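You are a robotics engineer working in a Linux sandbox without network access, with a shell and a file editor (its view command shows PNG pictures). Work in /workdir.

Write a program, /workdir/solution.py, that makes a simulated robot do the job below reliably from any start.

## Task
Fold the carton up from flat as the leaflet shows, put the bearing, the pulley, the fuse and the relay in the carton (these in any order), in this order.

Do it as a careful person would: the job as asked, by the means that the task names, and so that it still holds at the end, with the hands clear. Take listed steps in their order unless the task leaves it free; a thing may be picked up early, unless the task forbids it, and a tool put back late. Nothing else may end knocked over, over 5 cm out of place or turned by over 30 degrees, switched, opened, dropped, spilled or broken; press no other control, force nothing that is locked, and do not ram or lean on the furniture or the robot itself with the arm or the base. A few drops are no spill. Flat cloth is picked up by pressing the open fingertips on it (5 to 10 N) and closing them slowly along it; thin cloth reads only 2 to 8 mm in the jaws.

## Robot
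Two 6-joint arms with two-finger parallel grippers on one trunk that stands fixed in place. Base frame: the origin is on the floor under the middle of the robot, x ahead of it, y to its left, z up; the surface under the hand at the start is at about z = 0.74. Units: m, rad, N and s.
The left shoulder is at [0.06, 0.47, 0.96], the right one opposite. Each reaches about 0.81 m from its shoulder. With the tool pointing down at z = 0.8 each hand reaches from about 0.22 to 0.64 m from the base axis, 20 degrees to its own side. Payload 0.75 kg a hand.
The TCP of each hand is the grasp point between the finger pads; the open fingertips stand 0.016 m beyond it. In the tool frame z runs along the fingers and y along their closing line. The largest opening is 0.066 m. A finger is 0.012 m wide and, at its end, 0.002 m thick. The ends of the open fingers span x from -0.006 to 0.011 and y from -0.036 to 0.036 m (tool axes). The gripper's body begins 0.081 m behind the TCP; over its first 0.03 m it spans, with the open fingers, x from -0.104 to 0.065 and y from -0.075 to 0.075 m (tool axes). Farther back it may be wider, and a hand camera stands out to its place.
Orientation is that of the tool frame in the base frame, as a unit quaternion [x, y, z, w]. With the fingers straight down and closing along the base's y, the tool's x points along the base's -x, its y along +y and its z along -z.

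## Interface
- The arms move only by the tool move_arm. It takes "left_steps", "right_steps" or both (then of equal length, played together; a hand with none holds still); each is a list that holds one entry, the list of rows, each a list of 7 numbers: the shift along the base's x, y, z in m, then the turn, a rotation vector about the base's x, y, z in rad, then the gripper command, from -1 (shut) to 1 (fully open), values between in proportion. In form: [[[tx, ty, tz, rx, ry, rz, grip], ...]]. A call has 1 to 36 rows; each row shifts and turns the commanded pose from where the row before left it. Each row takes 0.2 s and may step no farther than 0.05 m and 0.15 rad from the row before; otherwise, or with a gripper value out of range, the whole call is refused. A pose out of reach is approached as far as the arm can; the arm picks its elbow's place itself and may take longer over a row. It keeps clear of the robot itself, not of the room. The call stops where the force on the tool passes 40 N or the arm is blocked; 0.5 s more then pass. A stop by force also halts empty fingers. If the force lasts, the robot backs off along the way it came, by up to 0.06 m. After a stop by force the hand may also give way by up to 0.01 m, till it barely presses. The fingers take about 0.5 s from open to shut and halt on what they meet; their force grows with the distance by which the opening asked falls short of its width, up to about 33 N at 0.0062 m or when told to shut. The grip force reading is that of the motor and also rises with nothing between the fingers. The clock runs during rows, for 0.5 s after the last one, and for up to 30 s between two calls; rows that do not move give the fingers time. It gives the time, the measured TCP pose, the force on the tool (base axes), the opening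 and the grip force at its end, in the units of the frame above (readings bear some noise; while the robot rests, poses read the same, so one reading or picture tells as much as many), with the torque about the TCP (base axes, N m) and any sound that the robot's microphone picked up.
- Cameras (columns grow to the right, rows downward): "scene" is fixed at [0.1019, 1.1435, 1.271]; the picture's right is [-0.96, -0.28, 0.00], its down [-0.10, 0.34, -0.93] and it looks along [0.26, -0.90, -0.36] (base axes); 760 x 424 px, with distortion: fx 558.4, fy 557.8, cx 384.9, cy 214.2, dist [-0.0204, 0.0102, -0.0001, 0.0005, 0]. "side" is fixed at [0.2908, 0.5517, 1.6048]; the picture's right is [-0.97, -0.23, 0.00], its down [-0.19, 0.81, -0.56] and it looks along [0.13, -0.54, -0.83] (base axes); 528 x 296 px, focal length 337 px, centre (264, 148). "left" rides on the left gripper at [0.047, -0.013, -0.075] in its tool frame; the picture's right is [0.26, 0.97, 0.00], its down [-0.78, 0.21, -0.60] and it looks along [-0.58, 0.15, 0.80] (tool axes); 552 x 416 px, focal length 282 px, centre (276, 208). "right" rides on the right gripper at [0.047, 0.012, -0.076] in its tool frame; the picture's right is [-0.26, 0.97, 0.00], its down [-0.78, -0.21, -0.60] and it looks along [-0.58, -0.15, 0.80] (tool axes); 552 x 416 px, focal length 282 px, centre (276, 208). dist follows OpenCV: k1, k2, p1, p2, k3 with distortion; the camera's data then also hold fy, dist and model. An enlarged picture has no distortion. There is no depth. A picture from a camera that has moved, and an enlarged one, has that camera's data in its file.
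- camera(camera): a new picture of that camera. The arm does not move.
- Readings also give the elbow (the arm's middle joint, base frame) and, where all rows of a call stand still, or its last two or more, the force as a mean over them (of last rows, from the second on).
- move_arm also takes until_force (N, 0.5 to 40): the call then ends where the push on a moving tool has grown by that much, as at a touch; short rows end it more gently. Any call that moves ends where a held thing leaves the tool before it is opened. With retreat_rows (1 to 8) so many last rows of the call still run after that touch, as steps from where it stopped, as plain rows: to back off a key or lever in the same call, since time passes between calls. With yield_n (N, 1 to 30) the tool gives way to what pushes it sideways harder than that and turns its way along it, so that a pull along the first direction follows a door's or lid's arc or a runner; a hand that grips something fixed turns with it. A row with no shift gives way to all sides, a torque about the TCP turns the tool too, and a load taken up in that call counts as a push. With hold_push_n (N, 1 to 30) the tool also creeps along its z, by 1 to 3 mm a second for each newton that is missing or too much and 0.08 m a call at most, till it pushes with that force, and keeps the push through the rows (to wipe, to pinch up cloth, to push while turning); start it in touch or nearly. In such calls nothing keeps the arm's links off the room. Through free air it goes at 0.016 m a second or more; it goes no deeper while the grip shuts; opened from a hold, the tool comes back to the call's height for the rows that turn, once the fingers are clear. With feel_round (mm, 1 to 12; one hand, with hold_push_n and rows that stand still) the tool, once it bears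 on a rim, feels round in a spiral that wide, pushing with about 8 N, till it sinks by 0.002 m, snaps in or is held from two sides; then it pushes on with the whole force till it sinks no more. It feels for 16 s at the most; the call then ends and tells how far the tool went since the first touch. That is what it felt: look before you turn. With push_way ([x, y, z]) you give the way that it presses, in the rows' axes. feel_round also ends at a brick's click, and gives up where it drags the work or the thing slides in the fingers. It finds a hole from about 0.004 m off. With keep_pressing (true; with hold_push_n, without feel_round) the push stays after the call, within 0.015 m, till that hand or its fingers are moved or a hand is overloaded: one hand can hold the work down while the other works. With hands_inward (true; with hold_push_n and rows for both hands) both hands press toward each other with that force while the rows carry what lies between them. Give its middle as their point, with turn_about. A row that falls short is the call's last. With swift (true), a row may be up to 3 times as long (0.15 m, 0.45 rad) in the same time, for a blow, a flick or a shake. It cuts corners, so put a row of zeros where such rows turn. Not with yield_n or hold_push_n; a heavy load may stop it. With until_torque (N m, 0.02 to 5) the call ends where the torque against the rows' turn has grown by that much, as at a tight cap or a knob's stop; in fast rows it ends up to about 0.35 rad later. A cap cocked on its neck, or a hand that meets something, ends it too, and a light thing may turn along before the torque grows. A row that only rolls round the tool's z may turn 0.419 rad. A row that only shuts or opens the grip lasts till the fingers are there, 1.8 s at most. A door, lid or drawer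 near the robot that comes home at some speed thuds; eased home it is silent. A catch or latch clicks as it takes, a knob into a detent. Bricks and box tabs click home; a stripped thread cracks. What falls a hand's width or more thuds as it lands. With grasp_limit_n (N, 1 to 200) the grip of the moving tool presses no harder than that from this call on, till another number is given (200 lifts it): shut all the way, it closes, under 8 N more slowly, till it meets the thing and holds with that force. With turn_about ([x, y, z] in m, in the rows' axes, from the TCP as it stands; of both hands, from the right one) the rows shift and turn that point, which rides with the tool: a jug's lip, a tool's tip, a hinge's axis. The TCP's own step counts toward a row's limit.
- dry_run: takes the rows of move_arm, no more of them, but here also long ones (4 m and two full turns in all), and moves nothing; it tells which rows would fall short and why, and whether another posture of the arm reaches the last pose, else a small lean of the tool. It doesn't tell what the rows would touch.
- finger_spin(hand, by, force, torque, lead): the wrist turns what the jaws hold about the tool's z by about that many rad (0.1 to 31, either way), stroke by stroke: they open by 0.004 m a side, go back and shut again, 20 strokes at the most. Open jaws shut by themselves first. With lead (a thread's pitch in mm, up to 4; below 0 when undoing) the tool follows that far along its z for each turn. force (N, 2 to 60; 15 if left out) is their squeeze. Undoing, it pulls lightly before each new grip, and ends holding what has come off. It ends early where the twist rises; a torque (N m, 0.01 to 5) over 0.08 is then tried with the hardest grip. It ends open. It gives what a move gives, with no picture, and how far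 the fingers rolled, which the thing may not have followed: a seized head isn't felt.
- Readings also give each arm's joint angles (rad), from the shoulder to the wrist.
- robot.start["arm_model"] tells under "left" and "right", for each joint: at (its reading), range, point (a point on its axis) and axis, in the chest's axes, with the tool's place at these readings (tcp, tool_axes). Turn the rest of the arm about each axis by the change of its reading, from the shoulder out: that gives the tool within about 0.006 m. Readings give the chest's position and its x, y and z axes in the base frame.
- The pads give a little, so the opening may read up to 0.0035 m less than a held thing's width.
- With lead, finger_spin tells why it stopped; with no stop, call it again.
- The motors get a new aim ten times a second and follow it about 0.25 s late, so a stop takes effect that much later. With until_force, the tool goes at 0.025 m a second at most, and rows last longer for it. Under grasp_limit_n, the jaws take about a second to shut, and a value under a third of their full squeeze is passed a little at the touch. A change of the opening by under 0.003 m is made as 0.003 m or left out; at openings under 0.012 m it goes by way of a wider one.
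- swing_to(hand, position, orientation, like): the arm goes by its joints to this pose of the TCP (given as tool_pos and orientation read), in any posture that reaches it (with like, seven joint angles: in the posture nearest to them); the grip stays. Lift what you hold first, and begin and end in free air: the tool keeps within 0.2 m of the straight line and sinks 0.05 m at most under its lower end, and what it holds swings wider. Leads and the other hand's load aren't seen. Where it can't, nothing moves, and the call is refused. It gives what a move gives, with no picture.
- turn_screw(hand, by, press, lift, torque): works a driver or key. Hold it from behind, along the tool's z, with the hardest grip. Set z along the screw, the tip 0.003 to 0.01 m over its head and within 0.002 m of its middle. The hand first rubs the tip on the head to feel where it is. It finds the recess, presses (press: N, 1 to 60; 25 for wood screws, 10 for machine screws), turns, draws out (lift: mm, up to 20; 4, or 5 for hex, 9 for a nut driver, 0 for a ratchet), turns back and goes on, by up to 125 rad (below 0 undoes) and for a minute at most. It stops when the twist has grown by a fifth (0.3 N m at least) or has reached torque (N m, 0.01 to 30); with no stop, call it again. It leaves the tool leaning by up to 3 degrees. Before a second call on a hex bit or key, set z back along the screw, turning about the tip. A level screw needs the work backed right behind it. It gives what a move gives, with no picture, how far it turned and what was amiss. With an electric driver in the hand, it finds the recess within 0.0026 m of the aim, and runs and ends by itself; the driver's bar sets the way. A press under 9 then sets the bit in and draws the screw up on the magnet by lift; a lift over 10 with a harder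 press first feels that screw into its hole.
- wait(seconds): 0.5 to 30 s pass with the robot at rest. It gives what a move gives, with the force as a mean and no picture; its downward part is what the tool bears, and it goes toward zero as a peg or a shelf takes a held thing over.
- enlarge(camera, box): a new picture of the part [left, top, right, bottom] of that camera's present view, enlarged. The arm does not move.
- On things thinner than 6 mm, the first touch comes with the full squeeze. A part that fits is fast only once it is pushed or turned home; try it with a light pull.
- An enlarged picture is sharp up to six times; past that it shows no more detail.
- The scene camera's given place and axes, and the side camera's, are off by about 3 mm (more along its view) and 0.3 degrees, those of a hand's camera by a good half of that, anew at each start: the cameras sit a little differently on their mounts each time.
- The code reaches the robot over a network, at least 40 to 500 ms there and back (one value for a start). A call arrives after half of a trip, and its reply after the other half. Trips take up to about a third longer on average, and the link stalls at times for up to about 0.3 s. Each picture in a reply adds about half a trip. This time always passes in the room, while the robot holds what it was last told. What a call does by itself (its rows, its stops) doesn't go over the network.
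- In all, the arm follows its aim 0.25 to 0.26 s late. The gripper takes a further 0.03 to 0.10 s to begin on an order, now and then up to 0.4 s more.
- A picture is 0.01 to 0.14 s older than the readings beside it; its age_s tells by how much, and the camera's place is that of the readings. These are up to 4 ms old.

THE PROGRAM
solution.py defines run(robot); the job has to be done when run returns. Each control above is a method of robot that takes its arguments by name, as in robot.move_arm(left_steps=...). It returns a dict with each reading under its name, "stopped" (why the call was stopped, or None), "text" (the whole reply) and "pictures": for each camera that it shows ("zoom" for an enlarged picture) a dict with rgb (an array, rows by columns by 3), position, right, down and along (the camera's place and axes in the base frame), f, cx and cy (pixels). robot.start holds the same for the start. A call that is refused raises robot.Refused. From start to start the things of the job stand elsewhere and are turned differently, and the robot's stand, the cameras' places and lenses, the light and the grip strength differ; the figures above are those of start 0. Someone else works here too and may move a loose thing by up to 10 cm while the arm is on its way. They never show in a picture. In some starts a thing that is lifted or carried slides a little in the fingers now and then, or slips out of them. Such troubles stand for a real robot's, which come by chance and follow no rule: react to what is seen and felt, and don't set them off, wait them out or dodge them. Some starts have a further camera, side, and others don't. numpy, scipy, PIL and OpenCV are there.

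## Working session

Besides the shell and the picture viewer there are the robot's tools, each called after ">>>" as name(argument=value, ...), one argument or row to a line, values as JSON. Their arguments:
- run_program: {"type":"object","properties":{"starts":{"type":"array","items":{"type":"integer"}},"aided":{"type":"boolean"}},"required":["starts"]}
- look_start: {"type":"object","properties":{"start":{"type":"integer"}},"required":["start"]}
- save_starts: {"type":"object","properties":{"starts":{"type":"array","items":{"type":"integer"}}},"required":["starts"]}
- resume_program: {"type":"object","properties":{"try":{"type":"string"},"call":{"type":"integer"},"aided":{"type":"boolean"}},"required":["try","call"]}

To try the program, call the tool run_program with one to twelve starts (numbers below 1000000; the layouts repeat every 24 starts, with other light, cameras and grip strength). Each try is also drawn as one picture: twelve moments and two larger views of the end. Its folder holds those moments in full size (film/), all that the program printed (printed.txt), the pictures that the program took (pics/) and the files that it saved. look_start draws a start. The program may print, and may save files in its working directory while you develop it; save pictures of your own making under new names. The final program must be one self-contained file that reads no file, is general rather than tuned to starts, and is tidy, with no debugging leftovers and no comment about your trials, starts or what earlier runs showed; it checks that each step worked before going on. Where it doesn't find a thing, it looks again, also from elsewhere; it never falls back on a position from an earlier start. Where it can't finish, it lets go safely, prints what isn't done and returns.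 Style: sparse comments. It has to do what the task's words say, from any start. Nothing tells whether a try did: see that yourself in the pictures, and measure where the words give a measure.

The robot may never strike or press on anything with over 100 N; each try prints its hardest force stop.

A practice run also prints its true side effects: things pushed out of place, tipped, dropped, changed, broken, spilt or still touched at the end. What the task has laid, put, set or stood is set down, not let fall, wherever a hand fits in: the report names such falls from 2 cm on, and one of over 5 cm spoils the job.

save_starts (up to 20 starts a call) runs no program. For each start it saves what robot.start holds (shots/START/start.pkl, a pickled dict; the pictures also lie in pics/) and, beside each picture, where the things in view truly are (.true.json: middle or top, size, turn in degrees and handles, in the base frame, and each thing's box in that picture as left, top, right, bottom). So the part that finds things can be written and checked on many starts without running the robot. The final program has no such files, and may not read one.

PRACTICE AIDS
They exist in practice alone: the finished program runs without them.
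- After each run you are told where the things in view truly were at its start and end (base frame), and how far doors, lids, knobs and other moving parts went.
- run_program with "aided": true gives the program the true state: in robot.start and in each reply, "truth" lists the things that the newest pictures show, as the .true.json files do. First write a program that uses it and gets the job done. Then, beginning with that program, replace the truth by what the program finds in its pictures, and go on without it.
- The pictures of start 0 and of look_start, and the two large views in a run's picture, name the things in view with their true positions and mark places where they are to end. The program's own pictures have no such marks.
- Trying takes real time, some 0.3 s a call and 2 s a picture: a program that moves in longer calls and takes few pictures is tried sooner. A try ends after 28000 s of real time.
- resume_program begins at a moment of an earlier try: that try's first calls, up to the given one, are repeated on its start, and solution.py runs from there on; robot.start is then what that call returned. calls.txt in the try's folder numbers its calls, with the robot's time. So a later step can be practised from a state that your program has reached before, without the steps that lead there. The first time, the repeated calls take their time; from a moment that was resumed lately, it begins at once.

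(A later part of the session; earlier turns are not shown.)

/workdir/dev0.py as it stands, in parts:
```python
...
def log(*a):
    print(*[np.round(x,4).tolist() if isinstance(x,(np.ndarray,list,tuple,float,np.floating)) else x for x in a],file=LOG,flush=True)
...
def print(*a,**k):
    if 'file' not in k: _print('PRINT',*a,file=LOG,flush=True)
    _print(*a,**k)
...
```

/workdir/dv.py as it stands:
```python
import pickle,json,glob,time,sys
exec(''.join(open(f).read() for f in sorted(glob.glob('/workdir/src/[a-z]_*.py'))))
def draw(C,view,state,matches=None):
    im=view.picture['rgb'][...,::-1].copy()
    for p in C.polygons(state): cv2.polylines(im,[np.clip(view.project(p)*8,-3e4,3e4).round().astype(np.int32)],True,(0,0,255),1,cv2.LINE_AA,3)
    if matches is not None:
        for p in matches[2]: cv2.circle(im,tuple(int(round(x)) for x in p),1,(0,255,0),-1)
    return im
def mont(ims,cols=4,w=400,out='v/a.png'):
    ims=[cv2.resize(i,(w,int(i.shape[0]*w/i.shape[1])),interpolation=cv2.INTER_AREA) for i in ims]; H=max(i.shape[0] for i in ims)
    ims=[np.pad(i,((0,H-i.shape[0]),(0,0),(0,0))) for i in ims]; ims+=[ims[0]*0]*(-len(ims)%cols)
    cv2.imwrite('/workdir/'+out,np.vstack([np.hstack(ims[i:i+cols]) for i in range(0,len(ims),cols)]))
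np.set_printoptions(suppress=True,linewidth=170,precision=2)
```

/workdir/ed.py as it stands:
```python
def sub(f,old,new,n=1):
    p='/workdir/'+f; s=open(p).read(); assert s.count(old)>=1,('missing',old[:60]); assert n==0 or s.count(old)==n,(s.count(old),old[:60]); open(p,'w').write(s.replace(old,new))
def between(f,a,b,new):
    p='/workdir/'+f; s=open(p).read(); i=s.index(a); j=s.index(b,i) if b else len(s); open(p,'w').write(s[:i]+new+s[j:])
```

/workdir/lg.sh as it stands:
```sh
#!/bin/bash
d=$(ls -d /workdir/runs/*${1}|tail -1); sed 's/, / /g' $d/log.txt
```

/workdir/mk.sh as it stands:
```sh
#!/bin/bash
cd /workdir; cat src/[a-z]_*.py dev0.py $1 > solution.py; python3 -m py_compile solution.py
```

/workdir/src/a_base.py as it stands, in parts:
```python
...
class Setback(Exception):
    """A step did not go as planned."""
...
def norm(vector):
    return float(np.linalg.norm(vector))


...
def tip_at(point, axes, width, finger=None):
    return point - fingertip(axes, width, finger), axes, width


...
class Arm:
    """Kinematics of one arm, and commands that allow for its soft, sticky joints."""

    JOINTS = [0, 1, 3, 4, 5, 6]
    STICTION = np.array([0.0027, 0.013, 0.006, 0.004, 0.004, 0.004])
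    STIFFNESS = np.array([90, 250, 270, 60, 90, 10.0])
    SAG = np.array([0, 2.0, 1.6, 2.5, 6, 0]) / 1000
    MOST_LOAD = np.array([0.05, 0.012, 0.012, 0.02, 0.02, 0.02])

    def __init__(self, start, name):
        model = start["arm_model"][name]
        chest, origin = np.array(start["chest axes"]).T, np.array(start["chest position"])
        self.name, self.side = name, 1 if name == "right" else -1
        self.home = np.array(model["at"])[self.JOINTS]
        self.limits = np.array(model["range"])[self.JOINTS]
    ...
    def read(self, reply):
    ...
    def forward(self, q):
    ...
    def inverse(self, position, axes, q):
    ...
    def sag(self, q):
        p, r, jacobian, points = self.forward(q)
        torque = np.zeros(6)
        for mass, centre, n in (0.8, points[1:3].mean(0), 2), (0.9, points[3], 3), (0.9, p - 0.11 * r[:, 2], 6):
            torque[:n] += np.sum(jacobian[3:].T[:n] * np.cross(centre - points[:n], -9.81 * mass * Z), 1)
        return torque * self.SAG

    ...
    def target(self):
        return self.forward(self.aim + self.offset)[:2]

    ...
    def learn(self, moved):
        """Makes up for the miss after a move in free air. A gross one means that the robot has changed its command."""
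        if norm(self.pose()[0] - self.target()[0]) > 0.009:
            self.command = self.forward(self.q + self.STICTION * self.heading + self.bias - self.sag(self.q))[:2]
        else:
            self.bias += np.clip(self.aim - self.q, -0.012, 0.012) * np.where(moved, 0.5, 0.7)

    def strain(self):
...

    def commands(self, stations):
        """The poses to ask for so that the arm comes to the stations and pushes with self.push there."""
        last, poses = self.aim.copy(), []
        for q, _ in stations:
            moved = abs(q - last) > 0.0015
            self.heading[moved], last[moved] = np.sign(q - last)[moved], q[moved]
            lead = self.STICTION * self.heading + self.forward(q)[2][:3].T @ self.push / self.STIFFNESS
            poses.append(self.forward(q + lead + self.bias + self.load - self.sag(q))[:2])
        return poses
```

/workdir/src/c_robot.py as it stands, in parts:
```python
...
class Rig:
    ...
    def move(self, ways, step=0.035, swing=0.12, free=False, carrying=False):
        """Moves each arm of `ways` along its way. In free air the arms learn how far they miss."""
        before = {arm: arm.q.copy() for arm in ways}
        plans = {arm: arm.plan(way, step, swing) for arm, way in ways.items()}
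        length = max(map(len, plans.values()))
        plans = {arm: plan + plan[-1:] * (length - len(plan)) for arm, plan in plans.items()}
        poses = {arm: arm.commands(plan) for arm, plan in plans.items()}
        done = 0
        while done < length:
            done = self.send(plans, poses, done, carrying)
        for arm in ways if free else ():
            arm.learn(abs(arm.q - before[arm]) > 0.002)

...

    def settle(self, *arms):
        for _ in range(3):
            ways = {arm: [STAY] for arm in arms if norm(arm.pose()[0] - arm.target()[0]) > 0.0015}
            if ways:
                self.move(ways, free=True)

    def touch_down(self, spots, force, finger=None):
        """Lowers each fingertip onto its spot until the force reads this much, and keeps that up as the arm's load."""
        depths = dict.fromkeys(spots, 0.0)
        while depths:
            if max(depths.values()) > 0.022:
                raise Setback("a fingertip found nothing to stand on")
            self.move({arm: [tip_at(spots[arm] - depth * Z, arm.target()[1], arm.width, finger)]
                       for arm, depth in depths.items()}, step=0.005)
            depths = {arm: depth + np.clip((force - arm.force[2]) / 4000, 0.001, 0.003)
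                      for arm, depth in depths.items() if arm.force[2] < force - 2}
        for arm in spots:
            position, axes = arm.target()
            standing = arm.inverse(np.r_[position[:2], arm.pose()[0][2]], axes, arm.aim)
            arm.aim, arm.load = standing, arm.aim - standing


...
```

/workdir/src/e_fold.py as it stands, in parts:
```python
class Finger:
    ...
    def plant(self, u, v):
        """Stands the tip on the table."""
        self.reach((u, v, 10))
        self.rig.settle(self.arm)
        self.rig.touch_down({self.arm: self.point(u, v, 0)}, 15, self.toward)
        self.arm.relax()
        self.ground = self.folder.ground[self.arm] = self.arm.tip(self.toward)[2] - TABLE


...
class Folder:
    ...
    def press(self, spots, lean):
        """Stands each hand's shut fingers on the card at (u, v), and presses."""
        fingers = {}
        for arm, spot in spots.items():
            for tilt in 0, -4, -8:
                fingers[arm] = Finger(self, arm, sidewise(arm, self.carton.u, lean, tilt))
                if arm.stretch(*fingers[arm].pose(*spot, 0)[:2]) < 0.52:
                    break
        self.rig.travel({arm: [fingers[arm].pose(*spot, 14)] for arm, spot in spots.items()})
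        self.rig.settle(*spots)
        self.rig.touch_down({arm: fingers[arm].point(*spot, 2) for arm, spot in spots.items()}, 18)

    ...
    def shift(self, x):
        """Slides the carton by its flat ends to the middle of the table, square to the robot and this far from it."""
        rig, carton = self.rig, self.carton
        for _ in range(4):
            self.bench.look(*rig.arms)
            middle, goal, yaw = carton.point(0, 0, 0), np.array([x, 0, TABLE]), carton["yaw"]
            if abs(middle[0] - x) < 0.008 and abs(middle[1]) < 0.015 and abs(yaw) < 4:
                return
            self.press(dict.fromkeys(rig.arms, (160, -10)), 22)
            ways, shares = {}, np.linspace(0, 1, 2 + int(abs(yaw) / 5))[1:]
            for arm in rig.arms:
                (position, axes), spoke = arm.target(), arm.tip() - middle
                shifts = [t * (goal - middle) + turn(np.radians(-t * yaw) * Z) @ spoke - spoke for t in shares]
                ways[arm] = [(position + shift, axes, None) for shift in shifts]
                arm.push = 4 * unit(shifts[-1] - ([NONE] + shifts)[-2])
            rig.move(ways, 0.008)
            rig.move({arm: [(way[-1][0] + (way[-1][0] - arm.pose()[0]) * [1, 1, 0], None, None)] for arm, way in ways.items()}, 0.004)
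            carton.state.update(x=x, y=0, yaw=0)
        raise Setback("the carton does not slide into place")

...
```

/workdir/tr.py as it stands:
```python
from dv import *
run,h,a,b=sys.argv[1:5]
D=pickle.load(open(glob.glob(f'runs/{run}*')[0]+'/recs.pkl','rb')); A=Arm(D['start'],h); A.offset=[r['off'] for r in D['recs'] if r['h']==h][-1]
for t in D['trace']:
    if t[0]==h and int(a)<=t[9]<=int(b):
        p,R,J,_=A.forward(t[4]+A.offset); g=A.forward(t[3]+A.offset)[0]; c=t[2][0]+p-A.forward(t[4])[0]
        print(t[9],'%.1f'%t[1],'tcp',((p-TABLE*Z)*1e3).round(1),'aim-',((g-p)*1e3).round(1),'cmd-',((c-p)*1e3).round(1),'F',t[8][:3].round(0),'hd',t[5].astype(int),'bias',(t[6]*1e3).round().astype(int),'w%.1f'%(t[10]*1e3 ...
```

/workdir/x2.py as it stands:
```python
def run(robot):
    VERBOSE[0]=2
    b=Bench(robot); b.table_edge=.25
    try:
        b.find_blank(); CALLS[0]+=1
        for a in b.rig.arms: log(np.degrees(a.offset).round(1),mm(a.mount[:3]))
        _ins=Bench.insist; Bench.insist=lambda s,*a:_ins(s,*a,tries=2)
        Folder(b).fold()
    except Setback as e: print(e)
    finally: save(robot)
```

```bash
cd /workdir && python3 tr.py 044 right 157 174; python3 tr.py 044 left 93 102;  python3 tr.py 044 right 93 102
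```

```text
157 252.3 tcp [359.2  61.9  28.5] aim- [-1.   1.1  0.9] cmd- [1.5 2.6 5.7] F [1. 0. 3.] hd [ 1  1  1  1 -1 -1] bias [-7  2 -6  4 11 -3] w0.0
158 253.2 tcp [358.7  61.7  27.4] aim- [-0.5  1.3  2. ] cmd- [1.5 3.4 7.3] F [-1. -3.  3.] hd [ 1  1  1  1 -1 -1] bias [-5  1 -6  5  9 -5] w0.0
159 254.1 tcp [358.1  62.   27.2] aim- [0.1 1.  2.2] cmd- [1.8 4.  8.9] F [-3. -6.  3.] hd [ 1  1  1  1 -1 -1] bias [-4 -1 -5  5  6 -6] w0.0
160 255.1 tcp [357.5  62.7  27. ] aim- [0.7 0.3 2.4] cmd- [ 2.5  3.9 10.7] F [3. 6. 1.] hd [ 1  1  1  1 -1 -1] bias [ -4  -4  -4   7   4 -10] w0.0
161 256.3 tcp [358.7  64.5  20.7] aim- [-0.5 -1.5 -3.3] cmd- [ 4.1  5.9 10.8] F [-5. -9.  3.] hd [ 1  1 -1  1 -1 -1] bias [ -4  -6  -5   7   6 -11] w0.0
162 257.3 tcp [359.1  64.8  18.7] aim- [-0.9 -1.8 -4.2] cmd- [3.7 5.6 9.9] F [-5. -7.  4.] hd [ 1  1 -1  1 -1 -1] bias [ -4  -6  -5   7   6 -11] w0.0
163 258.4 tcp [359.8  66.3  18. ] aim- [-1.6 -3.3 -6.5] cmd- [3.  4.1 7.6] F [-6. -9.  6.] hd [ 1  1 -1  1 -1 -1] bias [ -4  -6  -5   7   6 -11] w0.0
164 259.3 tcp [360.1  66.8  17.8] aim- [-1.9 -3.8 -9.2] cmd- [2.7 3.7 4.8] F [ -5. -10.   8.] hd [ 1  1 -1  1 -1 -1] bias [ -4  -6  -5   7   6 -11] w0.0
165 260.2 tcp [360.7  68.   17.6] aim- [ -2.5  -5.  -11.4] cmd- [2.1 2.6 2.6] F [-6. -9. 10.] hd [ 1  1 -1  1 -1 -1] bias [ -4  -6  -5   7   6 -11] w0.0
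166 261.1 tcp [361.4  68.9  17.4] aim- [ -3.2  -5.9 -13.3] cmd- [1.5 1.7 0.7] F [-4. -8. 11.] hd [ 1  1 -1  1 -1 -1] bias [ -4  -6  -5   7   6 -11] w0.0
167 262.0 tcp [361.6  69.7  17.4] aim- [ -3.4  -6.6 -15.1] cmd- [ 1.3  0.9 -1.1] F [-6. -9. 11.] hd [ 1  1 -1  1 -1 -1] bias [ -4  -6  -5   7   6 -11] w0.0
168 262.8 tcp [362.6  70.5  17.5] aim- [ -4.4  -7.5 -16.9] cmd- [ 0.4  0.1 -2.9] F [ -7. -10.  14.] hd [ 1  1 -1  1 -1 -1] bias [ -4  -6  -5   7   6 -11] w0.0
169 263.7 tcp [362.8  70.9  17.5] aim- [ -4.6  -7.9 -18. ] cmd- [ 0.2 -0.3 -4. ] F [-5. -8. 14.] hd [ 1  1 -1  1 -1 -1] bias [ -4  -6  -5   7   6 -11] w0.0
170 264.6 tcp [363.   71.3  17.5] aim- [ -4.8  -8.2 -19.1] cmd- [-0.  -0.6 -5. ] F [ -5. -10.  16.] hd [ 1  1 -1  1 -1 -1] bias [ -4  -6  -5   7   6 -11] w0.0
171 265.5 tcp [362.8  71.7  17.4] aim- [ -4.6  -8.7 -20. ] cmd- [ 0.2 -1.  -5.9] F [-4. -8. 15.] hd [ 1  1 -1  1 -1 -1] bias [ -4  -6  -5   7   6 -11] w0.0
172 266.5 tcp [362.9  71.8  17.4] aim- [ -4.7  -8.8 -21. ] cmd- [ 0.1 -1.1 -7. ] F [-4. -7. 16.] hd [ 1  1 -1  1 -1 -1] bias [ -4  -6  -5   7   6 -11] w0.0
173 268.0 tcp [362.9  71.9  17.4] aim- [ -4.7  -8.8 -21. ] cmd- [ 0.1 -1.2 -7. ] F [-5. -7. 15.] hd [ 1  1 -1  1 -1 -1] bias [ -4  -6  -5   7   6 -11] w0.0
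174 269.5 tcp [358.2  57.9  45. ] aim- [-0.3 -0.7 -1.9] cmd- [ 6.   3.8 22.9] F [ 6. 10. -6.] hd [-1 -1  1  1  1 -1] bias [ -4  -6  -5   7   6 -11] w12.0
93 151.0 tcp [428.  163.5  31. ] aim- [1.2 1.6 1. ] cmd- [2.1 0.8 2.8] F [ 2. -0.  4.] hd [ 1  1  1  1 -1 -1] bias [-3 -2  3  5 -3 -3] w0.0
94 152.2 tcp [428.9 165.1  30.2] aim- [ 0.3 -0.   1.7] cmd- [2.2 0.3 4.4] F [ 4. -1.  1.] hd [ 1  1  1  1 -1 -1] bias [-6 -4  4  5 -4 -3] w0.0
95 153.0 tcp [428.9 165.6  29.6] aim- [ 0.3 -0.6  2.4] cmd- [ 2.4 -0.4  6.3] F [ 4. -2.  1.] hd [ 1  1  1  1 -1 -1] bias [-6 -7  5  4 -3 -2] w0.0
96 154.3 tcp [428.5 165.6  22.1] aim- [ 0.6 -0.5 -2.1] cmd- [ 3.2 -0.6  3.4] F [-2.  0.  5.] hd [ 1  1  1  1 -1 -1] bias [ -6 -10   3   4   0  -1] w0.0
97 155.2 tcp [428.7 165.7  21.8] aim- [ 0.5 -0.6 -4.9] cmd- [ 3.1 -0.6  0.6] F [-4.  3. 10.] hd [ 1  1  1  1 -1 -1] bias [ -6 -10   3   4   0  -1] w0.0
98 156.1 tcp [429.4 165.8  21.9] aim- [-0.2 -0.7 -6.9] cmd- [ 2.4 -0.7 -1.5] F [-2.  4. 12.] hd [ 1  1  1  1 -1 -1] bias [ -6 -10   3   4   0  -1] w0.0
99 157.0 tcp [429.6 165.7  21.8] aim- [-0.4 -0.6 -8.4] cmd- [ 2.2 -0.6 -3. ] F [-6.  5. 15.] hd [ 1  1  1  1 -1 -1] bias [ -6 -10   3   4   0  -1] w0.0
100 157.9 tcp [429.8 165.8  21.8] aim- [-0.6 -0.7 -9.4] cmd- [ 2.1 -0.7 -4. ] F [-4.  5. 16.] hd [ 1  1  1  1 -1 -1] bias [ -6 -10   3   4   0  -1] w0.0
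101 160.2 tcp [385.3 164.7  22.1] aim- [-5.4 -1.5 -0.3] cmd- [-6.9 -6.8  4.3] F [ 9. -2.  3.] hd [ 1 -1  1  1 -1 -1] bias [ -6 -10   3   4   0  -1] w0.0
102 161.4 tcp [382.6 164.4  22.1] aim- [-8.1 -2.7 -0.3] cmd- [-9.6 -8.   4.4] F [ 9. -1.  3.] hd [ 1 -1  1  1 -1  1] bias [ -6 -10   3   4   0  -1] w0.0
93 151.0 tcp [ 438.8 -159.5   27.5] aim- [ 1.5 -1.7  1.8] cmd- [3.1 0.2 5.1] F [-3. -2.  3.] hd [ 1  1  1  1 -1 -1] bias [-3 -1 -3  5  4 -1] w0.0
94 152.2 tcp [ 439.8 -161.    27.5] aim- [ 0.5 -0.2  1.8] cmd- [3.1 0.5 6.4] F [0. 0. 0.] hd [ 1  1  1  1 -1 -1] bias [-6 -3 -4  3  7  0] w0.0
95 153.0 tcp [ 439.4 -161.2   27.4] aim- [0.9 0.  1.9] cmd- [3.9 0.6 7.7] F [-2. -0. -0.] hd [ 1  1  1  1 -1 -1] bias [-6 -6 -4 -1  8  1] w0.0
96 154.3 tcp [ 438.8 -161.9   20.5] aim- [ 1.6  0.7 -3.2] cmd- [5.3 1.4 4. ] F [-7. -5.  7.] hd [ 1  1  1  1 -1 -1] bias [-6 -9 -4 -4  8  3] w0.0
97 155.2 tcp [ 439.1 -161.9   20.2] aim- [ 1.3  0.8 -5.6] cmd- [5.  1.5 1.5] F [-8. -6. 12.] hd [ 1  1  1  1 -1 -1] bias [-6 -9 -4 -4  8  3] w0.0
98 156.1 tcp [ 439.8 -162.    20.2] aim- [ 0.6  0.8 -7.2] cmd- [ 4.3  1.5 -0. ] F [-8. -7. 16.] hd [ 1  1  1  1 -1 -1] bias [-6 -9 -4 -4  8  3] w0.0
99 157.0 tcp [ 439.9 -161.9   20.2] aim- [ 0.5  0.8 -7.2] cmd- [ 4.2  1.5 -0. ] F [-9. -7. 14.] hd [ 1  1  1  1 -1 -1] bias [-6 -9 -4 -4  8  3] w0.0
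100 157.9 tcp [ 440.2 -162.    20.2] aim- [ 0.2  0.8 -7.2] cmd- [ 4.   1.5 -0. ] F [-8. -6. 15.] hd [ 1  1  1  1 -1 -1] bias [-6 -9 -4 -4  8  3] w0.0
101 160.2 tcp [ 383.7 -163.8   19.9] aim- [-3.7  0.6  0.3] cmd- [-4.1  6.6  8.4] F [ 9.  2. -0.] hd [ 1 -1  1  1 -1 -1] bias [-6 -9 -4 -4  8  3] w0.0
102 161.4 tcp [ 379.9 -164.3   20.3] aim- [-3.5  1.6 -0.1] cmd- [-4.   7.6  7.9] F [ 8.  2. -1.] hd [ 1 -1  1  1 -1 -1] bias [-6 -9 -4 -4  8  3] w0.0
```

```bash
cd /workdir && cat > s11.py <<'E'
from dv import *
rows=[]
for k,run in enumerate(sys.argv[1:]):
    D=pickle.load(open(glob.glob(f'runs/{run}*')[0]+'/recs.pkl','rb'))
    for hi,h in enumerate(('left','right')):
        A=Arm(D['start'],h); T=[t for t in D['trace'] if t[0]==h]
        for p,t in zip(T,T[1:]):
            P,R,J,_=A.forward(t[4])
            if P[2]<.80 or norm(t[7])>0: continue
            try: qc=A.inverse(*t[2],t[4])
            except Setback: continue
            rows.append((k*2+hi,t[4]-qc,t[5],A.sag(t[4])/np.where(A.SAG>0,A.SAG,1),t[4]-p[4],J.T@t[8],t[3]-p[3]))
g,e,hd,tau,dq,tm,da=map(np.array,zip(*rows))
for j in range(6):
    ok=(abs(dq[:,j])>.01)
    M=np.c_[hd[:,j],tau[:,j],hd[:,j]*abs(tau[:,j]),np.eye(g.max()+1)[g]][ok]; y=e[ok,j]
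    w=np.ones(len(y))
    for _ in range(8):
        c=np.linalg.lstsq(M*w[:,None],y*w,rcond=None)[0]; r=y-M@c; w=1/np.sqrt(1+(r/.002)**2)
    M2=np.c_[-e[ok,j],tau[ok,j],np.eye(g.max()+1)[g][ok]]; c2=np.linalg.lstsq(M2*w[:,None],tm[ok,j]*w,rcond=None)[0]
    print(j,ok.sum(),'hd,tau,hd*tau',c[:3]*1e3,'const',(c[3:]*1e3).round(1),'res',np.percentile(abs(r),[50,80,95])*1e3,'tau',np.percentile(tau[:,j],[5,95]),'kp',c2[:2])
E
python3 s11.py 043 044 041 042_start8 042_start15 042_start21
```

```text
0 167 hd,tau,hd*tau [-1.18  0.    0.  ] const [ 2.3  4.2  1.1  2.7  1.4  1.3  2.2  1.8 -0.8  1.1  0.8  1.8] res [1.71 3.29 6.83] tau [0. 0.] kp [34.29 -0.  ]
1 170 hd,tau,hd*tau [-0.06  2.89 -1.71] const [-2.7 -5.4 -3.1 -5.8  0.2 -2.4 -3.5 -2.2 -2.4 -2.3 -3.5 -0.6] res [1.49 3.55 5.83] tau [5.8  9.17] kp [-23.94   0.34]
2 169 hd,tau,hd*tau [-2.13  3.64 -1.02] const [-9.7 -3.7 -7.4 -2.3 -3.5 -4.  -3.3 -7.6 -5.2 -7.7 -3.4 -6.1] res [ 2.43  5.65 11.9 ] tau [3.29 4.3 ] kp [-323.47   -1.  ]
3 151 hd,tau,hd*tau [-4.46  2.79  3.64] const [-3.9 -1.2 -1.3 -2.2 -4.3 -4.5 -4.2 -3.4 -2.1 -3.5 -2.2 -4.4] res [1.78 4.31 8.16] tau [-0.32  0.01] kp [-16.32   0.55]
4 162 hd,tau,hd*tau [-4.73  1.48  2.09] const [ 0.2 -3.4 -1.  -3.8 -2.6  2.9 -0.3 -4.6 -1.2  3.1 -2.2  0.4] res [ 2.14  5.76 10.19] tau [-0.24  0.18] kp [-55.38  -0.11]
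5 156 hd,tau,hd*tau [-3.59 -0.   -0.  ] const [ 4.8  4.   1.4  0.1  1.4  2.6  3.4 -0.4  0.2  2.9 -1.9  5. ] res [ 2.92  6.69 14.87] tau [ 0. -0.] kp [ 4.62 -0.  ]
```

```bash
cd /workdir && cat > s12.py <<'E'
from dv import *
rows=[]
for k,run in enumerate(sys.argv[1:]):
    D=pickle.load(open(glob.glob(f'runs/{run}*')[0]+'/recs.pkl','rb'))
    for hi,h in enumerate(('left','right')):
        A=Arm(D['start'],h); T=[t for t in D['trace'] if t[0]==h]
        for p,t in zip(T,T[1:]):
            P,R,J,_=A.forward(t[4])
            if len(t)>9 and t[9]>328: break
            if P[2]<.775 or norm(t[7])>0: continue
            try: qc=A.inverse(*t[2],t[4])
            except Setback: continue
            rows.append((k*2+hi,t[4]-qc,t[5],A.sag(t[4])/np.where(A.SAG>0,A.SAG,1),t[4]-p[4],J.T@t[8],np.linalg.inv(J),t[4],t[9] if len(t)>9 else 0))
g,e,hd,tau,dq,tm,Ji,q,n=map(np.array,zip(*rows)); G=g.max()+1
M=[];y=[];jj=[];ii=[]
for i in range(len(g)):
    for j in range(6):
        if abs(dq[i,j])>.01:
            m=np.zeros(24+6*G); m[j*4:j*4+4]=hd[i,j],tau[i,j],hd[i,j]*abs(tau[i,j]),1; m[24+6*g[i]:30+6*g[i]]=Ji[i,j]; M.append(m); y.append(e[i,j]); jj.append(j); ii.append(i)
M,y,jj,ii=map(np.array,(M,y,jj,ii)); w=np.ones(len(y))
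for _ in range(12):
    c=np.linalg.lstsq(M*w[:,None],y*w,rcond=1e-6)[0]; r=y-M@c; w=1/np.sqrt(1+(r/.001)**2)
for j in range(6):
    k=jj==j; i=ii[k]; d=(e[i,j]-M[k][:,24:]@c[24:]); c2=np.linalg.lstsq(np.c_[-d,tau[i,j],np.ones(k.sum())]*w[k,None],tm[i,j]*w[k],rcond=None)[0]
    print(j,'hd,tau,hd*tau,1',c[j*4:j*4+4]*1e3,'res',np.percentile(abs(r[k]),[50,80,95])*1e3,'tm~',c2,'fric',np.percentile(tm[i,j]*hd[i,j],[10,25,50,75,90]))
print((c[24:]*1e3).reshape(-1,6).round(1))
import matplotlib; matplotlib.use('Agg'); import matplotlib.pyplot as P
f,ax=P.subplots(2,3,figsize=(15,8))
for j,a in enumerate(ax.flat):
    k=jj==j; i=ii[k]; d=(e[i,j]-M[k][:,24:]@c[24:])-c[j*4+1]*tau[i,j]-c[j*4+3]; a.scatter(d*1e3,tm[i,j],c=hd[i,j],s=8,cmap='coolwarm'); a.set_title(j); a.set_xlim(-25,25)
P.savefig('v/a.png',dpi=80)
E
python3 s12.py 043 044 041 042_start8 042_start15 042_start21
```

```text
0 hd,tau,hd*tau,1 [-1.08  0.    0.    0.27] res [1.39 3.17 5.65] tm~ [42.16  0.    0.05] fric [-0.74 -0.2   0.17  0.53  0.83]
1 hd,tau,hd*tau,1 [-0.17  2.43 -1.7  -1.27] res [1.29 3.1  4.99] tm~ [-42.28  -0.09   0.17] fric [-1.67 -0.86 -0.39  0.19  0.57]
2 hd,tau,hd*tau,1 [-2.94  3.36 -0.8  -4.95] res [2.24 5.19 8.57] tm~ [-338.68   -0.75    0.5 ] fric [-3.1  -2.63 -2.27 -1.62 -1.14]
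3 hd,tau,hd*tau,1 [-1.77 13.49 -6.82  1.06] res [2.34 4.8  9.55] tm~ [-10.4    0.41   0.09] fric [-0.39 -0.24  0.04  0.15  0.24]
4 hd,tau,hd*tau,1 [-3.78  0.98  1.99  1.91] res [2.38 4.77 8.38] tm~ [-40.41   0.62   0.12] fric [-1.89 -1.63 -0.1   1.36  1.73]
5 hd,tau,hd*tau,1 [-2.43 -0.   -0.   -0.6 ] res [ 3.08  7.11 11.68] tm~ [ 6.48  0.   -0.01] fric [-0.06  0.02  0.05  0.06  0.08]
[[ 0.8 -1.3 -0.2  1.  -1.8  2.2]
 [-0.4  1.2 -0.3 -0.7 -1.4 -5.6]
 [ 0.5 -0.4  0.   0.4 -1.9  0.6]
 [-0.5  0.5 -0.5 -1.  -3.  -1.4]
 [-0.1  0.2 -2.6  2.4  0.5  3.8]
 [-0.1  1.7 -1.1 -2.4  0.6 -1.6]
 [-1.3  0.  -1.5  3.3  2.9  2.1]
 [ 0.8  0.5 -1.7 -1.2 -1.6 -3.8]
 [ 0.4  0.4 -1.   2.2 -1.4 -1.5]
 [ 0.8  0.2 -0.6 -1.1 -0.3 -4.4]
 [-0.2  0.2 -1.   0.4 -0.9  1.7]
 [-0.4  0.6 -0.6 -1.8  1.4 -2.3]]Traceback (most recent call last):
  File "/workdir/s12.py", line 27, in <module>
    import matplotlib; matplotlib.use('Agg'); import matplotlib.pyplot as P
    ^^^^^^^^^^^^^^^^^
ModuleNotFoundError: No module named 'matplotlib'
```

```bash
cd /workdir && python3 - <<'E'
from ed import *
f='src/a_base.py'
sub(f,"STICTION = np.array([0.0027, 0.013, 0.006, 0.004, 0.004, 0.004])","STICTION = np.array([1.7, 0, 6, 2.5, 3.8, 2.5]) / 1000\n    LOADED_STICTION = np.array([0, 0.75, 0, 0, 0, 0])")
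sub(f,"SAG = np.array([0, 2.0, 1.6, 2.5, 6, 0]) / 1000","SAG = np.array([0, 2.26, 2.05, 2.5, 3, 0]) / 1000")
sub(f,'''            self.command = self.forward(self.q + self.STICTION * self.heading + self.bias - self.sag(self.q))[:2]
        else:
            self.bias += np.clip(self.aim - self.q, -0.012, 0.012) * np.where(moved, 0.5, 0.7)
''','''            self.command = self.command_for(self.q)
        else:
            self.bias += 0.2 * moved * np.clip(self.aim - self.q, -0.008, 0.008)
''')
between(f,"    def commands(self",None,'''    def command_for(self, q):
        """The pose to ask for so that the arm, heading as it is, comes to q and pushes with self.push there."""
        sag = self.sag(q)
        stiction = (self.STICTION + self.LOADED_STICTION * abs(sag)) * self.heading
        effort = self.forward(q)[2][:3].T @ self.push / self.STIFFNESS
        return self.forward(q + stiction + effort + self.bias + self.load - sag)[:2]

    def commands(self, stations):
        last, poses = self.aim.copy(), []
        for q, _ in stations:
            moved = abs(q - last) > 0.0015
            self.heading[moved], last[moved] = np.sign(q - last)[moved], q[moved]
            poses.append(self.command_for(q))
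        return poses
''')
f='src/c_robot.py'
between(f,"    def settle","    def touch_down","")
sub(f,"> 0.002)","> 0.01)")
between(f,"        while depths:","        for arm in spots:",'''        while depths:
            self.move({arm: [tip_at(spots[arm] - depth * Z, arm.target()[1], arm.width, finger)]
                       for arm, depth in depths.items()}, step=0.005)
            depths = {arm: depth + np.clip((force - arm.force[2]) / 2500, 0.0015, 0.004)
                      for arm, depth in depths.items() if arm.force[2] < force - 2 and depth < 0.018}
        if min(arm.force[2] for arm in spots) < 0.6 * force:
            raise Setback("a fingertip found nothing to stand on")
''')
f='src/e_fold.py'
sub(f,"        self.rig.settle(self.arm)\n",""); sub(f,"        self.rig.settle(*spots)\n","")
sub(f,"for arm, spot in spots.items()}, 18)","for arm, spot in spots.items()}, 17)")
sub(f,"arm.push = 4 * unit","arm.push = 7 * unit")
sub(f,"way[-1][0] + (way[-1][0]","way[-1][0] + 1.4 * (way[-1][0]")
E
./mk.sh x2.py
```

```text
(no output)
```

>>> run_program(
  starts=[4],
  aided=true,
)

```text
start 4: the program ran to its end; ended at 431 s after 238 calls; force stops 0; side effects: none; picture: runs/045_start4/film.png
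truly, at the start (base frame, m): carton middle [0.412, -0.015, 0.741], turned -88.0 degrees; bearing middle [0.458, 0.274, 0.75], turned 107.0 degrees; carton inside top [0.416, -0.014, 0.743], turned -88.0 degrees; pulley middle [0.488, 0.381, 0.755], turned 166.0 degrees; fuse middle [0.283, -0.354, 0.754], turned 149.0 degrees; relay middle [0.627, -0.362, 0.756], turned 27.0 degrees; carton left front ear middle [0.302, 0.131, 0.741], turned to 0.0 degrees (shut 90.0, open 0.0); carton left outer wall middle [0.407, 0.133, 0.741], turned to 0.0 degrees (shut 90.0, open 0.0); carton left wall top middle [0.405, 0.165, 0.741], turned to 0.0 degrees (shut 90.0, open 0.0); carton left inner wall middle [0.404, 0.197, 0.741], turned to 0.0 degrees (shut 90.0, open 0.0); carton right front ear middle [0.314, -0.168, 0.741], turned to 0.0 degrees (shut 90.0, open 0.0); carton front wall middle [0.307, -0.019, 0.741], turned to 0.0 degrees (shut 90.0, open 0.0); carton right outer wall middle [0.418, -0.162, 0.741], turned to 0.0 degrees (shut 90.0, open 0.0); carton right wall top middle [0.42, -0.194, 0.741], turned to 0.0 degrees (shut 90.0, open 0.0); carton right inner wall middle [0.421, -0.226, 0.741], turned to 0.0 degrees (shut 90.0, open 0.0); carton left back ear middle [0.511, 0.139, 0.741], turned to 0.0 degrees (shut 90.0, open 0.0)
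truly, at the end (base frame, m): carton middle [0.401, 0.006, 0.741], turned -90.0 degrees; bearing middle [0.459, 0.275, 0.75], turned 108.0 degrees; carton inside top [0.405, 0.006, 0.743], turned -90.0 degrees; pulley middle [0.488, 0.381, 0.755], turned 166.0 degrees; fuse middle [0.283, -0.354, 0.754], turned 149.0 degrees; relay middle [0.627, -0.362, 0.756], turned 27.0 degrees; carton left inner wall middle [0.402, 0.21, 0.764], turned to 2.0 degrees (shut 90.0, open 0.0); carton right inner wall middle [0.401, -0.206, 0.743], turned to 1.0 degrees (shut 90.0, open 0.0); carton left wall top middle [0.402, 0.185, 0.745], turned to 33.9 degrees (shut 90.0, open 0.0); carton right wall top middle [0.401, -0.174, 0.742], turned to 0.5 degrees (shut 90.0, open 0.0); carton right outer wall middle [0.401, -0.142, 0.742], turned to 0.2 degrees (shut 90.0, open 0.0); carton left outer wall middle [0.402, 0.153, 0.742], turned to 1.2 degrees (shut 90.0, open 0.0); carton left front ear middle [0.356, 0.126, 0.773], turned to 80.4 degrees (shut 90.0, open 0.0); carton right front ear middle [0.355, -0.119, 0.773], turned to 74.0 degrees (shut 90.0, open 0.0); carton right back ear middle [0.445, -0.116, 0.771], turned to 79.7 degrees (shut 90.0, open 0.0); carton left back ear middle [0.445, 0.127, 0.771], turned to 78.5 degrees (shut 90.0, open 0.0)
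truly, parts that move: carton left front ear turns from 90 (shut) to 0 (open) degrees: 0 at the start, -76 to 103.8 on the way, 80.4 at the end; carton left outer wall turns from 90 (shut) to 0 (open) degrees: 0 at the start, -0.1 to 5 on the way, 1.2 at the end; carton left wall top turns from 90 (shut) to 0 (open) degrees: 0 at the start, 0 to 73.2 on the way, 33.9 at the end; carton left inner wall turns from 90 (shut) to 0 (open) degrees: 0 at the start, -0.1 to 15 on the way, 2 at the end; carton right front ear turns from 90 (shut) to 0 (open) degrees: 0 at the start, -76 to 74.6 on the way, 74 at the end; carton front wall turns from 90 (shut) to 0 (open) degrees: 0 at the start, 0 to 160.8 on the way, 85.1 at the end; carton right outer wall turns from 90 (shut) to 0 (open) degrees: 0 at the start, -2.7 to 0.2 on the way, 0.2 at the end; carton right wall top turns from 90 (shut) to 0 (open) degrees: 0 at the start, -0.1 to 0.6 on the way, 0.5 at the end
roll the left end over: the carton is not where it was looked for
roll the left end over: the carton is not where it was looked for
gave up trying to roll the left end over
```

```bash
cd /workdir && ./lg.sh | sed -n '/raise the front/,/slide the carton/p' | grep -v '^    \[' ; ./lg.sh | sed -n '/slide the carton/,$p'
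```

```text
== 16 raise the front wall
19 look lr [414 -15] 1.5 z0.5 q0.97 n435 | c=[412 -15] 2 
  press l z6.2 F[-4 4 14] r0.42 r z3.4 F[-6 -7 19] r0.41
28 look lr [429 6] -0.5 z0.5 q0.97 n425 | c=[427 7] 0 
28 look lr [429 6] -0.5 z0.5 q0.98 n424 fw=-0 rfe=-0 | c=[427 7] 0 
  press l z6.2 F[-5 7 18] r0.37
33 look r [430 5] -0.4 z0.2 q0.96 n209 | c=[428 6] 0 
  plant [192 -100 0] ground -1.2 F 16
42 lift_ear right -1  | 
44 look r [432 5] 0.1 z0.1 q0.97 n199 rfe=14 | c=[430 6] 1 rfe=16
50 pull_wall right -1  | fw=17 rfe=23
53 look lr [434 5] 3.6 z0.5 q0.97 n414 fw=17 rfe=23 | c=[432 6] 4 fw=17 rfe=23
56 flatten_ear right -1  | 
58 look r [435 5] 3.5 z0.2 q0.97 n198 fw=14 rfe=9 | c=[433 6] 4 fw=12 rfe=9
  press l z7.4 F[-10 8 16] r0.51
78 overfold_wall right -1 -40  | 
81 look lr [445 3] 2.5 z1.9 q0.96 n469 fw=85 rfe=-35 lfe=-35 | c=[443 4] 3 fw=86 lfe=-36 rfe=-36
== 81 raise the back wall
81 look lr [445 3] 2.5 z1.9 q0.95 n470 | c=[443 4] 3 
  press l z5.8 F[-8 7 17] r0.43 r z3.7 F[-12 -10 16] r0.45
89 look lr [398 -1] 0.6 z1.4 q0.95 n467 | c=[395 0] 1 
89 look lr [398 -1] 0.6 z1.4 q0.95 n469 bw=-1 rbe=-0 | c=[395 0] 1 fw=86 lfe=-36 rfe=-36
  press l z6.1 F[-11 6 16] r0.51
95 look r [399 -2] 0.3 z1.0 q0.96 n216 | c=[397 -2] 1 
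  plant [193 99 0] ground -0.5 F 16
103 lift_ear right 1  | 
105 look r [400 -3] 0.2 z1.1 q0.97 n212 rbe=15 | c=[398 -3] 1 fw=86 lfe=-36 rbe=16 rfe=-36
111 pull_wall right 1  | bw=26 rbe=24 rfe=-34
114 look lr [396 -4] -2.9 z1.0 q0.94 n447 bw=24 rbe=24 | c=[393 -3] -2 bw=26 fw=86 lfe=-36 rbe=24 rfe=-34
117 flatten_ear right 1  | 
119 look r [397 -4] -1.9 z0.6 q0.96 n217 bw=18 rbe=7 | c=[395 -3] -1 bw=19 fw=86 lfe=-36 rbe=8 rfe=-34
  press r z1.9 F[-6 -10 15] r0.52
140 overfold_wall left 1 80  | 
143 look lr [400 1] -2.3 z1.6 q0.95 n508 bw=87 rbe=-36 lbe=-35 | c=[398 2] -1 bw=88 fw=85 lbe=-37 lfe=-36 rbe=-37 rfe=-34
== 143 slide the carton onto the table
== 143 slide the carton onto the table
143 look lr [400 1] -2.3 z1.6 q0.95 n508 | c=[398 2] -1 
  press l z5.9 F[-5 5 15] r0.41 r z3.3 F[-9 -10 20] r0.40
152 look lr [391 0] -0.3 z1.5 q0.95 n504 | c=[388 1] 1 
== 152 fold the left ears in
152 look lr [391 0] -0.2 z1.5 q0.95 n504 lfe=-35 lbe=-36 | c=[388 1] 1 bw=88 fw=85 lbe=-37 lfe=-36 rbe=-37 rfe=-34
  press r z2.6 F[-7 -10 16] r0.48
160 look l [395 5] -0.3 z1.0 q0.96 n263 | c=[392 6] 0 
    [144 -35 36] at [144 -34 37] w0 [8 -7 -5] 16 bw=87 fw=83 lfe=80
162 fold_ear left -1  | 
    [144 34 35] at [145 35 36] w0 [9 -6 -4] 16 bw=83 lbe=79
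164 fold_ear left 1  | 
166 look l [396 6] -0.7 z1.1 q0.96 n246 lfe=85 lbe=95 | c=[394 7] 0 bw=83 fw=83 lbe=79 lfe=80 rbe=-37 rfe=-34
== 166 fold the right ears in
169 look lr [395 4] -0.7 z1.1 q0.93 n452 rfe=-33 rbe=-36 | c=[393 5] 0 bw=83 fw=83 lbe=78 lfe=80 rbe=-37 rfe=-34
  press l z6.8 F[-7 8 19] r0.48
176 look r [397 3] -0.7 z1.3 q0.95 n175 | c=[394 3] 0 
    [144 -35 36] at [143 -35 35] w0 [7 7 -6] 19 fw=84 rfe=75
178 fold_ear right -1  | 
    [144 34 35] at [142 35 34] w0 [9 7 -5] 18 bw=81 rbe=80 rfe=74
180 fold_ear right 1  | 
182 look r [398 1] -0.6 z0.6 q0.97 n157 rfe=85 rbe=90 | c=[396 2] 0 bw=81 fw=84 lbe=78 lfe=80 rbe=80 rfe=74
== 182 roll the left end over
185 look lr [397 3] -0.6 z1.3 q0.95 n371 | c=[395 4] 0 
  press r z2.7 F[-7 -9 16] r0.48
193 look l [400 7] -0.4 z1.2 q0.99 n178 lwt=3 | c=[398 8] 0 bw=81 fw=84 lbe=78 lfe=80 rbe=80 rfe=74
  plant [244 -1 0] ground 1.4 F 18
    [238 0 0] at [240 -1 0] w66 [-8 14 8] 14 
    [234 0 27] at [236 -1 26] w66 [-2 9 -6] 15 liw=9 low=4 lwt=10
    [228 0 39] at [232 -1 36] w66 [0 9 -5] 17 liw=13 low=5 lwt=13
    [217 0 52] at [219 -1 49] w66 [2 5 -4] 18 liw=15 lwt=35 low=0
    [190 0 59] at [182 -1 63] w66 [-6 7 8] 15 lwt=73
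    [258 0 38] at [258 1 38] w66 [2 -1 4] 14 lwt=34 liw=0
203 lift_flap left  | 
205 look l [402 6] -0.4 z0.4 q0.85 n164 lwt=39 | c=[399 10] 0 bw=81 fw=84 lbe=78 lfe=80 lwt=34 rbe=80 rfe=74
    [85 -76 43] at [86 -79 45] w0 [-13 11 9] 12 fw=92
    [85 -100 43] at [86 -100 42] w0 [7 -6 -4] 13 fw=87
208 right_wall left -1  | 
    [85 76 43] at [90 81 45] w0 [16 -6 -4] 11 bw=92
    [85 100 43] at [86 100 41] w0 [-11 7 0] 11 bw=88
211 right_wall left 1  | 
213 look l [400 6] 1.2 z0.1 q0.84 n161 fw=85 bw=86 | c=[398 10] 2 bw=88 fw=87 lbe=78 lfe=80 lwt=34 rbe=80 rfe=74
    [228 0 5] at [240 2 4] w13 [-11 12 8] 11 lwt=33
    [98 0 86] at [95 -4 86] w66 [-6 4 3] 12 lwt=34
    [71 0 76] at [67 -4 77] w62 [-6 5 4] 12 lfe=94
    [68 0 58] at [67 -4 54] w55 [-8 5 2] 11 fw=86 lfe=92
    [71 0 36] at [72 -5 29] w48 [-8 6 3] 12 lfe=90
    [87 0 16] at [85 -8 14] w31 [-11 8 4] 11 bw=91 fw=85 lbe=84 lfe=93
    rock [105 19] lean 7 w4.0 [3 -3 2] bw=90 fw=82 lbe=88 lfe=100
    rock [104 17] lean -4 w3.8 [-11 11 8] bw=89 fw=84 lbe=90 lfe=101
    rock [103 16] lean -8 w5.5 [-11 11 7] fw=85 lbe=92 lfe=102
    rock [104 15] lean -12 w8.0 [-11 13 5] bw=88 lbe=91
    rock [105 15] lean -16 w10.5 [-11 14 5] lfe=103
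    rock [105 15] lean -20 w13.4 [-12 15 5] fw=86 lbe=92 lfe=104
    rock [107 16] lean -21 w33.6 [-8 10 2] lbe=79 lfe=94
    rock [105 17] lean -1 w33.6 [10 -8 -5] fw=85 lfe=87
228 roll_end left 0 | 
PRINT roll the left end over: the carton is not where it was looked for
PRINT roll the left end over: the carton is not where it was looked for
PRINT gave up trying to roll the left end over
```

```bash
cd /workdir && python3 - <<'P'
import re
for r in ('039','036'):
    t=open(f'runs/{r}_start4/log.txt').read(); t=re.sub(r'\n {5,}',' || ',t).replace(', ',' '); t=re.sub(r' c=\[.*','',t); t=re.sub(r' (bw|fw|[lr][bf]e)=-?\d+','',t); print(t[:3800]); print('------')
P
```

```text
under r err [1.7 -11.5 -3.6] F [-10 -10 9] || rwt=11
up r err [2.4 -1.8 -2.4] F [2 -1 2] || riw=10 row=26 rwt=35
raise r err [1.4 -0.1 -2.2] F [-5 -5 4] || riw=10 row=64 rwt=72
wall r err [1.2 0.2 -0.4] F [-7 -8 6] || riw=7 row=91 rwt=62
flat r err [1.9 -1.7 -4.4] F [-7 -7 5] || riw=13 row=91 rwt=82
30 r err [0.4 -0.9 -5.1] F [-6 -5 4] || riw=25 row=90 rwt=99
60 r err [1.2 -0.1 -2.6] F [-6 -6 3] || riw=54 row=90 rwt=98
60 in [87.1 1.1 15.5] out [118.8 1.0 16.6] 31.7 0.9 [-6.3 -6.4 3.2] riw=54 row=90 rwt=98
squeeze in [107.2 3.0 18.5] out [116.6 3.0 17.4] 9.5 31.9 [4.8 3.5 4.8] riw=110 row=90 rwt=70
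  TXT heard: click click
in-4 in [108.4 3.4 16.5] out [117.0 3.3 17.3] 8.6 31.8 [-12.1 -14.6 12.3] riw=100 row=90 rwt=81
more in [108.1 4.4 15.9] out [117.7 4.4 17.3] 9.7 31.8 [-11.3 -16.4 10.8] riw=98 row=90 rwt=82
open in [87.6 -0.7 11.9] out [119.8 -0.6 16.8] 32.5 0.0 [4.9 5.8 -4.2] riw=97 row=90 rwt=82
back in [88.7 1.7 13.9] out [121.2 1.6 14.2] 32.5 0.0 [8.9 10.3 -5.2] riw=97 row=90 rwt=82
press aim [111 0 55] at [114 -4 57] [-7 -8 27] [] riw=97 row=90 rwt=82
press aim [111 0 55] at [114 -3 57] [-17 -17 29] [] riw=97 row=90 rwt=82
rel aim [111 0 90] at [112 0 86] [0 1 -5] [] riw=97 row=90 rwt=82
touch right [38.7 2.3 4.0] [-7.8 -8.6 8.1]
touch right [38.1 3.8 3.7] [-1.9 -2.2 10.5]
hold r err [1.3 -0.4 -0.0] F [8 8 2] || riw=97 row=90 rwt=82
reach 0.516
STOP stopped in row 17 (left hand): the force on the tool passed its limit at 40 N (the reading
touch left [-239.4 2.1 2.6] [-4.8 3.5 3.2]
touch left [-239.5 2.7 2.3] [0.0 3.0 13.1]
push aim [-238 0 0] at [-223 -5 4] [-2 2 2] [4] riw=97 row=90 rwt=82
flap aim [-234 0 27] at [-218 -2 34] [-1 1 -7] [1] riw=97 row=90 rwt=82
flap aim [-228 0 39] at [-215 -4 44] [3 -2 -5] [1] riw=97 row=90 rwt=82
flap aim [-217 0 52] at [-207 -4 53] [0 0 -6] [1] riw=97 row=90 rwt=82
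flap aim [-206 0 58] at [-202 -4 57] [-5 4 2] [9] riw=97 row=90 rwt=82
off aim [-258 0 38] at [-256 4 42] [0 -1 3] [9] riw=97 row=90 rwt=82
under l err [1.9 -1.5 3.9] F [-7 3 2] || riw=97 row=90 rwt=82
up l err [1.7 -3.7 4.7] F [1 0 4] || riw=97 row=90 rwt=82
raise l err [-0.2 -5.3 4.1] F [-6 4 3] || riw=97 row=90 rwt=82
wall l err [-0.5 -6.8 5.2] F [-6 4 5] || riw=97 row=90 rwt=82
flat l err [-1.0 -3.6 1.9] F [-6 6 2] || riw=97 row=90 rwt=82
30 l err [-2.3 -6.3 4.4] F [-8 6 7] || riw=97 row=90 rwt=82
60 l err [2.2 -8.4 13.3] F [-8 6 14] || riw=97 row=90 rwt=82
60 in [-78.2 0.9 31.8] out [-109.1 1.5 31.9] 30.9 0.6 [-7.8 5.5 13.6] riw=97 row=90 rwt=82
squeeze in [-96.1 -1.5 25.5] out [-96.1 -1.5 25.5] 0.0 24.4 [6.3 -7.9 -1.9] riw=97 row=90 rwt=82
in-4 in [-103.0 -0.3 18.5] out [-103.0 -0.3 18.5] 0.0 24.9 [-8.1 7.9 1.6] riw=97 row=90 rwt=82
in-8 in [-103.1 0.7 18.6] out [-103.1 0.7 18.6] 0.0 25.8 [-8.2 8.8 2.2] riw=97 row=90 rwt=82
in-12 in [-102.8 0.9 18.9] out [-102.8 0.9 18.9] 0.0 25.2 [-8.0 8.1 2.5] riw=97 row=90 rwt=82
in-16 in [-103.0 1.2 19.1] out [-103.0 1.2 19.1] 0.0 25.0 [-8.8 9.7 2.1] riw=97 row=90 rwt=82
more in [-102.8 1.0 19.0] out [-102.8 1.0 19.0] 0.0 25.3 [-9.3 9.8 2.5] riw=97 row=90 rwt=82
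open in [-86.6 1.1 16.7] out [-118.8 1.6 23.9] 33.0 0.1 [0.3 -0.6 1.0] riw=97 row=90 rwt=82
back in [-84.9 3.1 24.8] out [-117.6 3.7 20.5] 33.0 0.1 [8.6 -8.2 -4.4] riw=97 row=90 rwt=82
press aim [-111 0 55] at [-116 -3 49] [1 0 4] [14] riw=97 row=90 rwt=82
press aim [-111 0 55] at [-118 -4 48] [6 -5 1] [14] riw=97 row=90 rwt=82
rel aim [-111 0 90] at [-112 0 90] [1 0 -5] [15] riw=97 row=90 rwt=82

------
touch left [-36.2 0.7 7.7] [-7.4 8.1 11.7]
hold l err [1.0 -2.7 0.0] F [9 -10 10] ||
reach 0.485
touch right [242.2 -0.9 1.1] [-2.2 -0.7 8.9]
touch right [242.1 -0.8 1.0] [-2.3 -1.5 14.3]
push aim [238 0 0] at [237 -1 0] [-10 -13 5] [12]
flap aim [234 0 27] at [232 -1 27] [0 -7 -6] [13] riw=8 row=5 rwt=9
flap aim [228 0 39] at [229 -1 38] [2 -6 -5] [13] riw=11 row=8 rwt=12
flap aim [217 0 52] at [220 -1 49] [2 -6 -3] [14] riw=15 row=8 rwt=22
flap aim [206 0 58] at [209 -1 56] [-1 -6 -3] [13] riw=15 row=8 rwt=34
off aim [258 0 38] at [257 0 39] [1 1 4] [12] rwt=11
re aim [85 76 42] at [86 79 43] [17 10 -3] [12] rwt=11
re off aim [85 100 110] at [86 99 106] [2 1 -6] [14] rwt=11
re aim [85 -76 42] at [84 -81 44] [-14 -12 11] [15] rwt=11
re off aim [85 -100 110] at [84 -101 110] [0 0 -6] [14] rwt=11
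CALL 25
under r err [0.6 -11.0 -2.3] F [-6 -8 3] || rwt=10
up r err [1.7 -1.0 1.0] F [2 -1 4] || riw=10 row=26 rwt=37
raise r err [0.3 1.1 1.2] F [-5 -5 4] || riw=10 row=63 rwt=71
wall r err [0.9 0.6 2.4] F [-8 -8 6] || riw=6 row=91 rwt=60
flat r err [1.3 -0.7 -0.8] F [-6 -6 4] || riw=12 row=91 rwt=78
30 r err [-0.3 0.1 -1.8] F [-5 -6 5] || riw=21 row=90 rwt=99
60 r err [1.2 -0.6 1.5] F [-2 -3 7] || riw=51 row=90 rwt=99
85 r err [0.8 5.0 6.3] F [-6 -6 8] || riw=60 row=90 rwt=99
squeeze r err [0.9 4.9 6.3] F [2 3 14] || riw=60 row=90 rwt=99
0.0218
open r err [-0.4 2.4 1.1] F [2 3 5] || riw=56 row=89 rwt=98
touch right [37.3 1.4 4.0] [-3.2 -3.0 5.6]
hold r err [-0.4 0.9 -0.2] F [8 8 11] || riw=37 row=48 rwt=72
reach 0.513
touch left [-242.8 -0.5 2.4] [-4.8 3.3 16.3]
touch left [-242.7 -0.4 2.3] [-15.4 11.3 23.6]
push aim [-238 0 0] at [-237 0 0] [-9 13 5] [12] riw=37 row=48 rwt=72
flap aim [-234 0 27] at [-233 0 27] [-2 8 -6] [28] liw=8 low=5 lwt=9 riw=37 row=48 rwt=72
flap aim [-228 0 39] at [-229 0 38] [0 7 -5] [30] liw=12 low=7 lwt=13 riw=37 row=48 rwt=72
flap aim [-217 0 52] at [-219 0 49] [0 6 -4] [29] liw=15 low=5 lwt=26 riw=37 row=48 rwt=72
flap aim [-206 0 58] at [-212 0 53] [-6 10 4] [14] liw=15 lwt=39 riw=37 row=48 rwt=72
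off aim [-258 0 38] at [-258 1 38] [2 0 3] [14] lwt=14 riw=37 row=49 rwt=72
under l err [-0.7 9.0 -2.1] F [-9 10 4] || lwt=12 riw=37 row=49 rwt=72
up l err [1.0 0.5 -0.3] F [1 0 2] || liw=10 low=26 lwt=36 riw=38 row=49 rwt=72
raise l err [0.1 0.2 0.5] F [-5 5 3] || liw=10 low=60 lwt=73 riw=38 row=49 rwt=72
wall l err [-0.1 -2.2 3.3] F [-5 6 5] || liw=6 low=89 lwt=62 riw=38 row=49 rwt=72
flat l err [0.0 -0.7 -0.5] F [-7 5 5] || liw=12 low=91 lwt=82 riw=38 row=49 rwt=72
30 l err [-0.5 -1.0 -0.9] F [-5 6 6] || liw=27 low=90 lwt=99 riw=38 row=49 rwt=72
60 l err [-0.8 -2.4 0.3] F [-7 5 4] || liw=56 low=90 lwt=99 riw=38 row=49 rwt=72
85 l err [-0.3 -9.2 5.6] F [-4 1 4] || liw=65 low=89 lwt=96 riw=37 row=49 rwt=72
squeeze l err [-0.2 -9.0 5.6] F [7 -10 9] || liw=66 low=89 lwt=95 riw=37 row=49 rwt=72
0.0216
open l err [-1.5 -3.2 1.1] F [2 -4 5] || liw=63 low=89 lwt=98 riw=37 row=49 rwt=72

------
```

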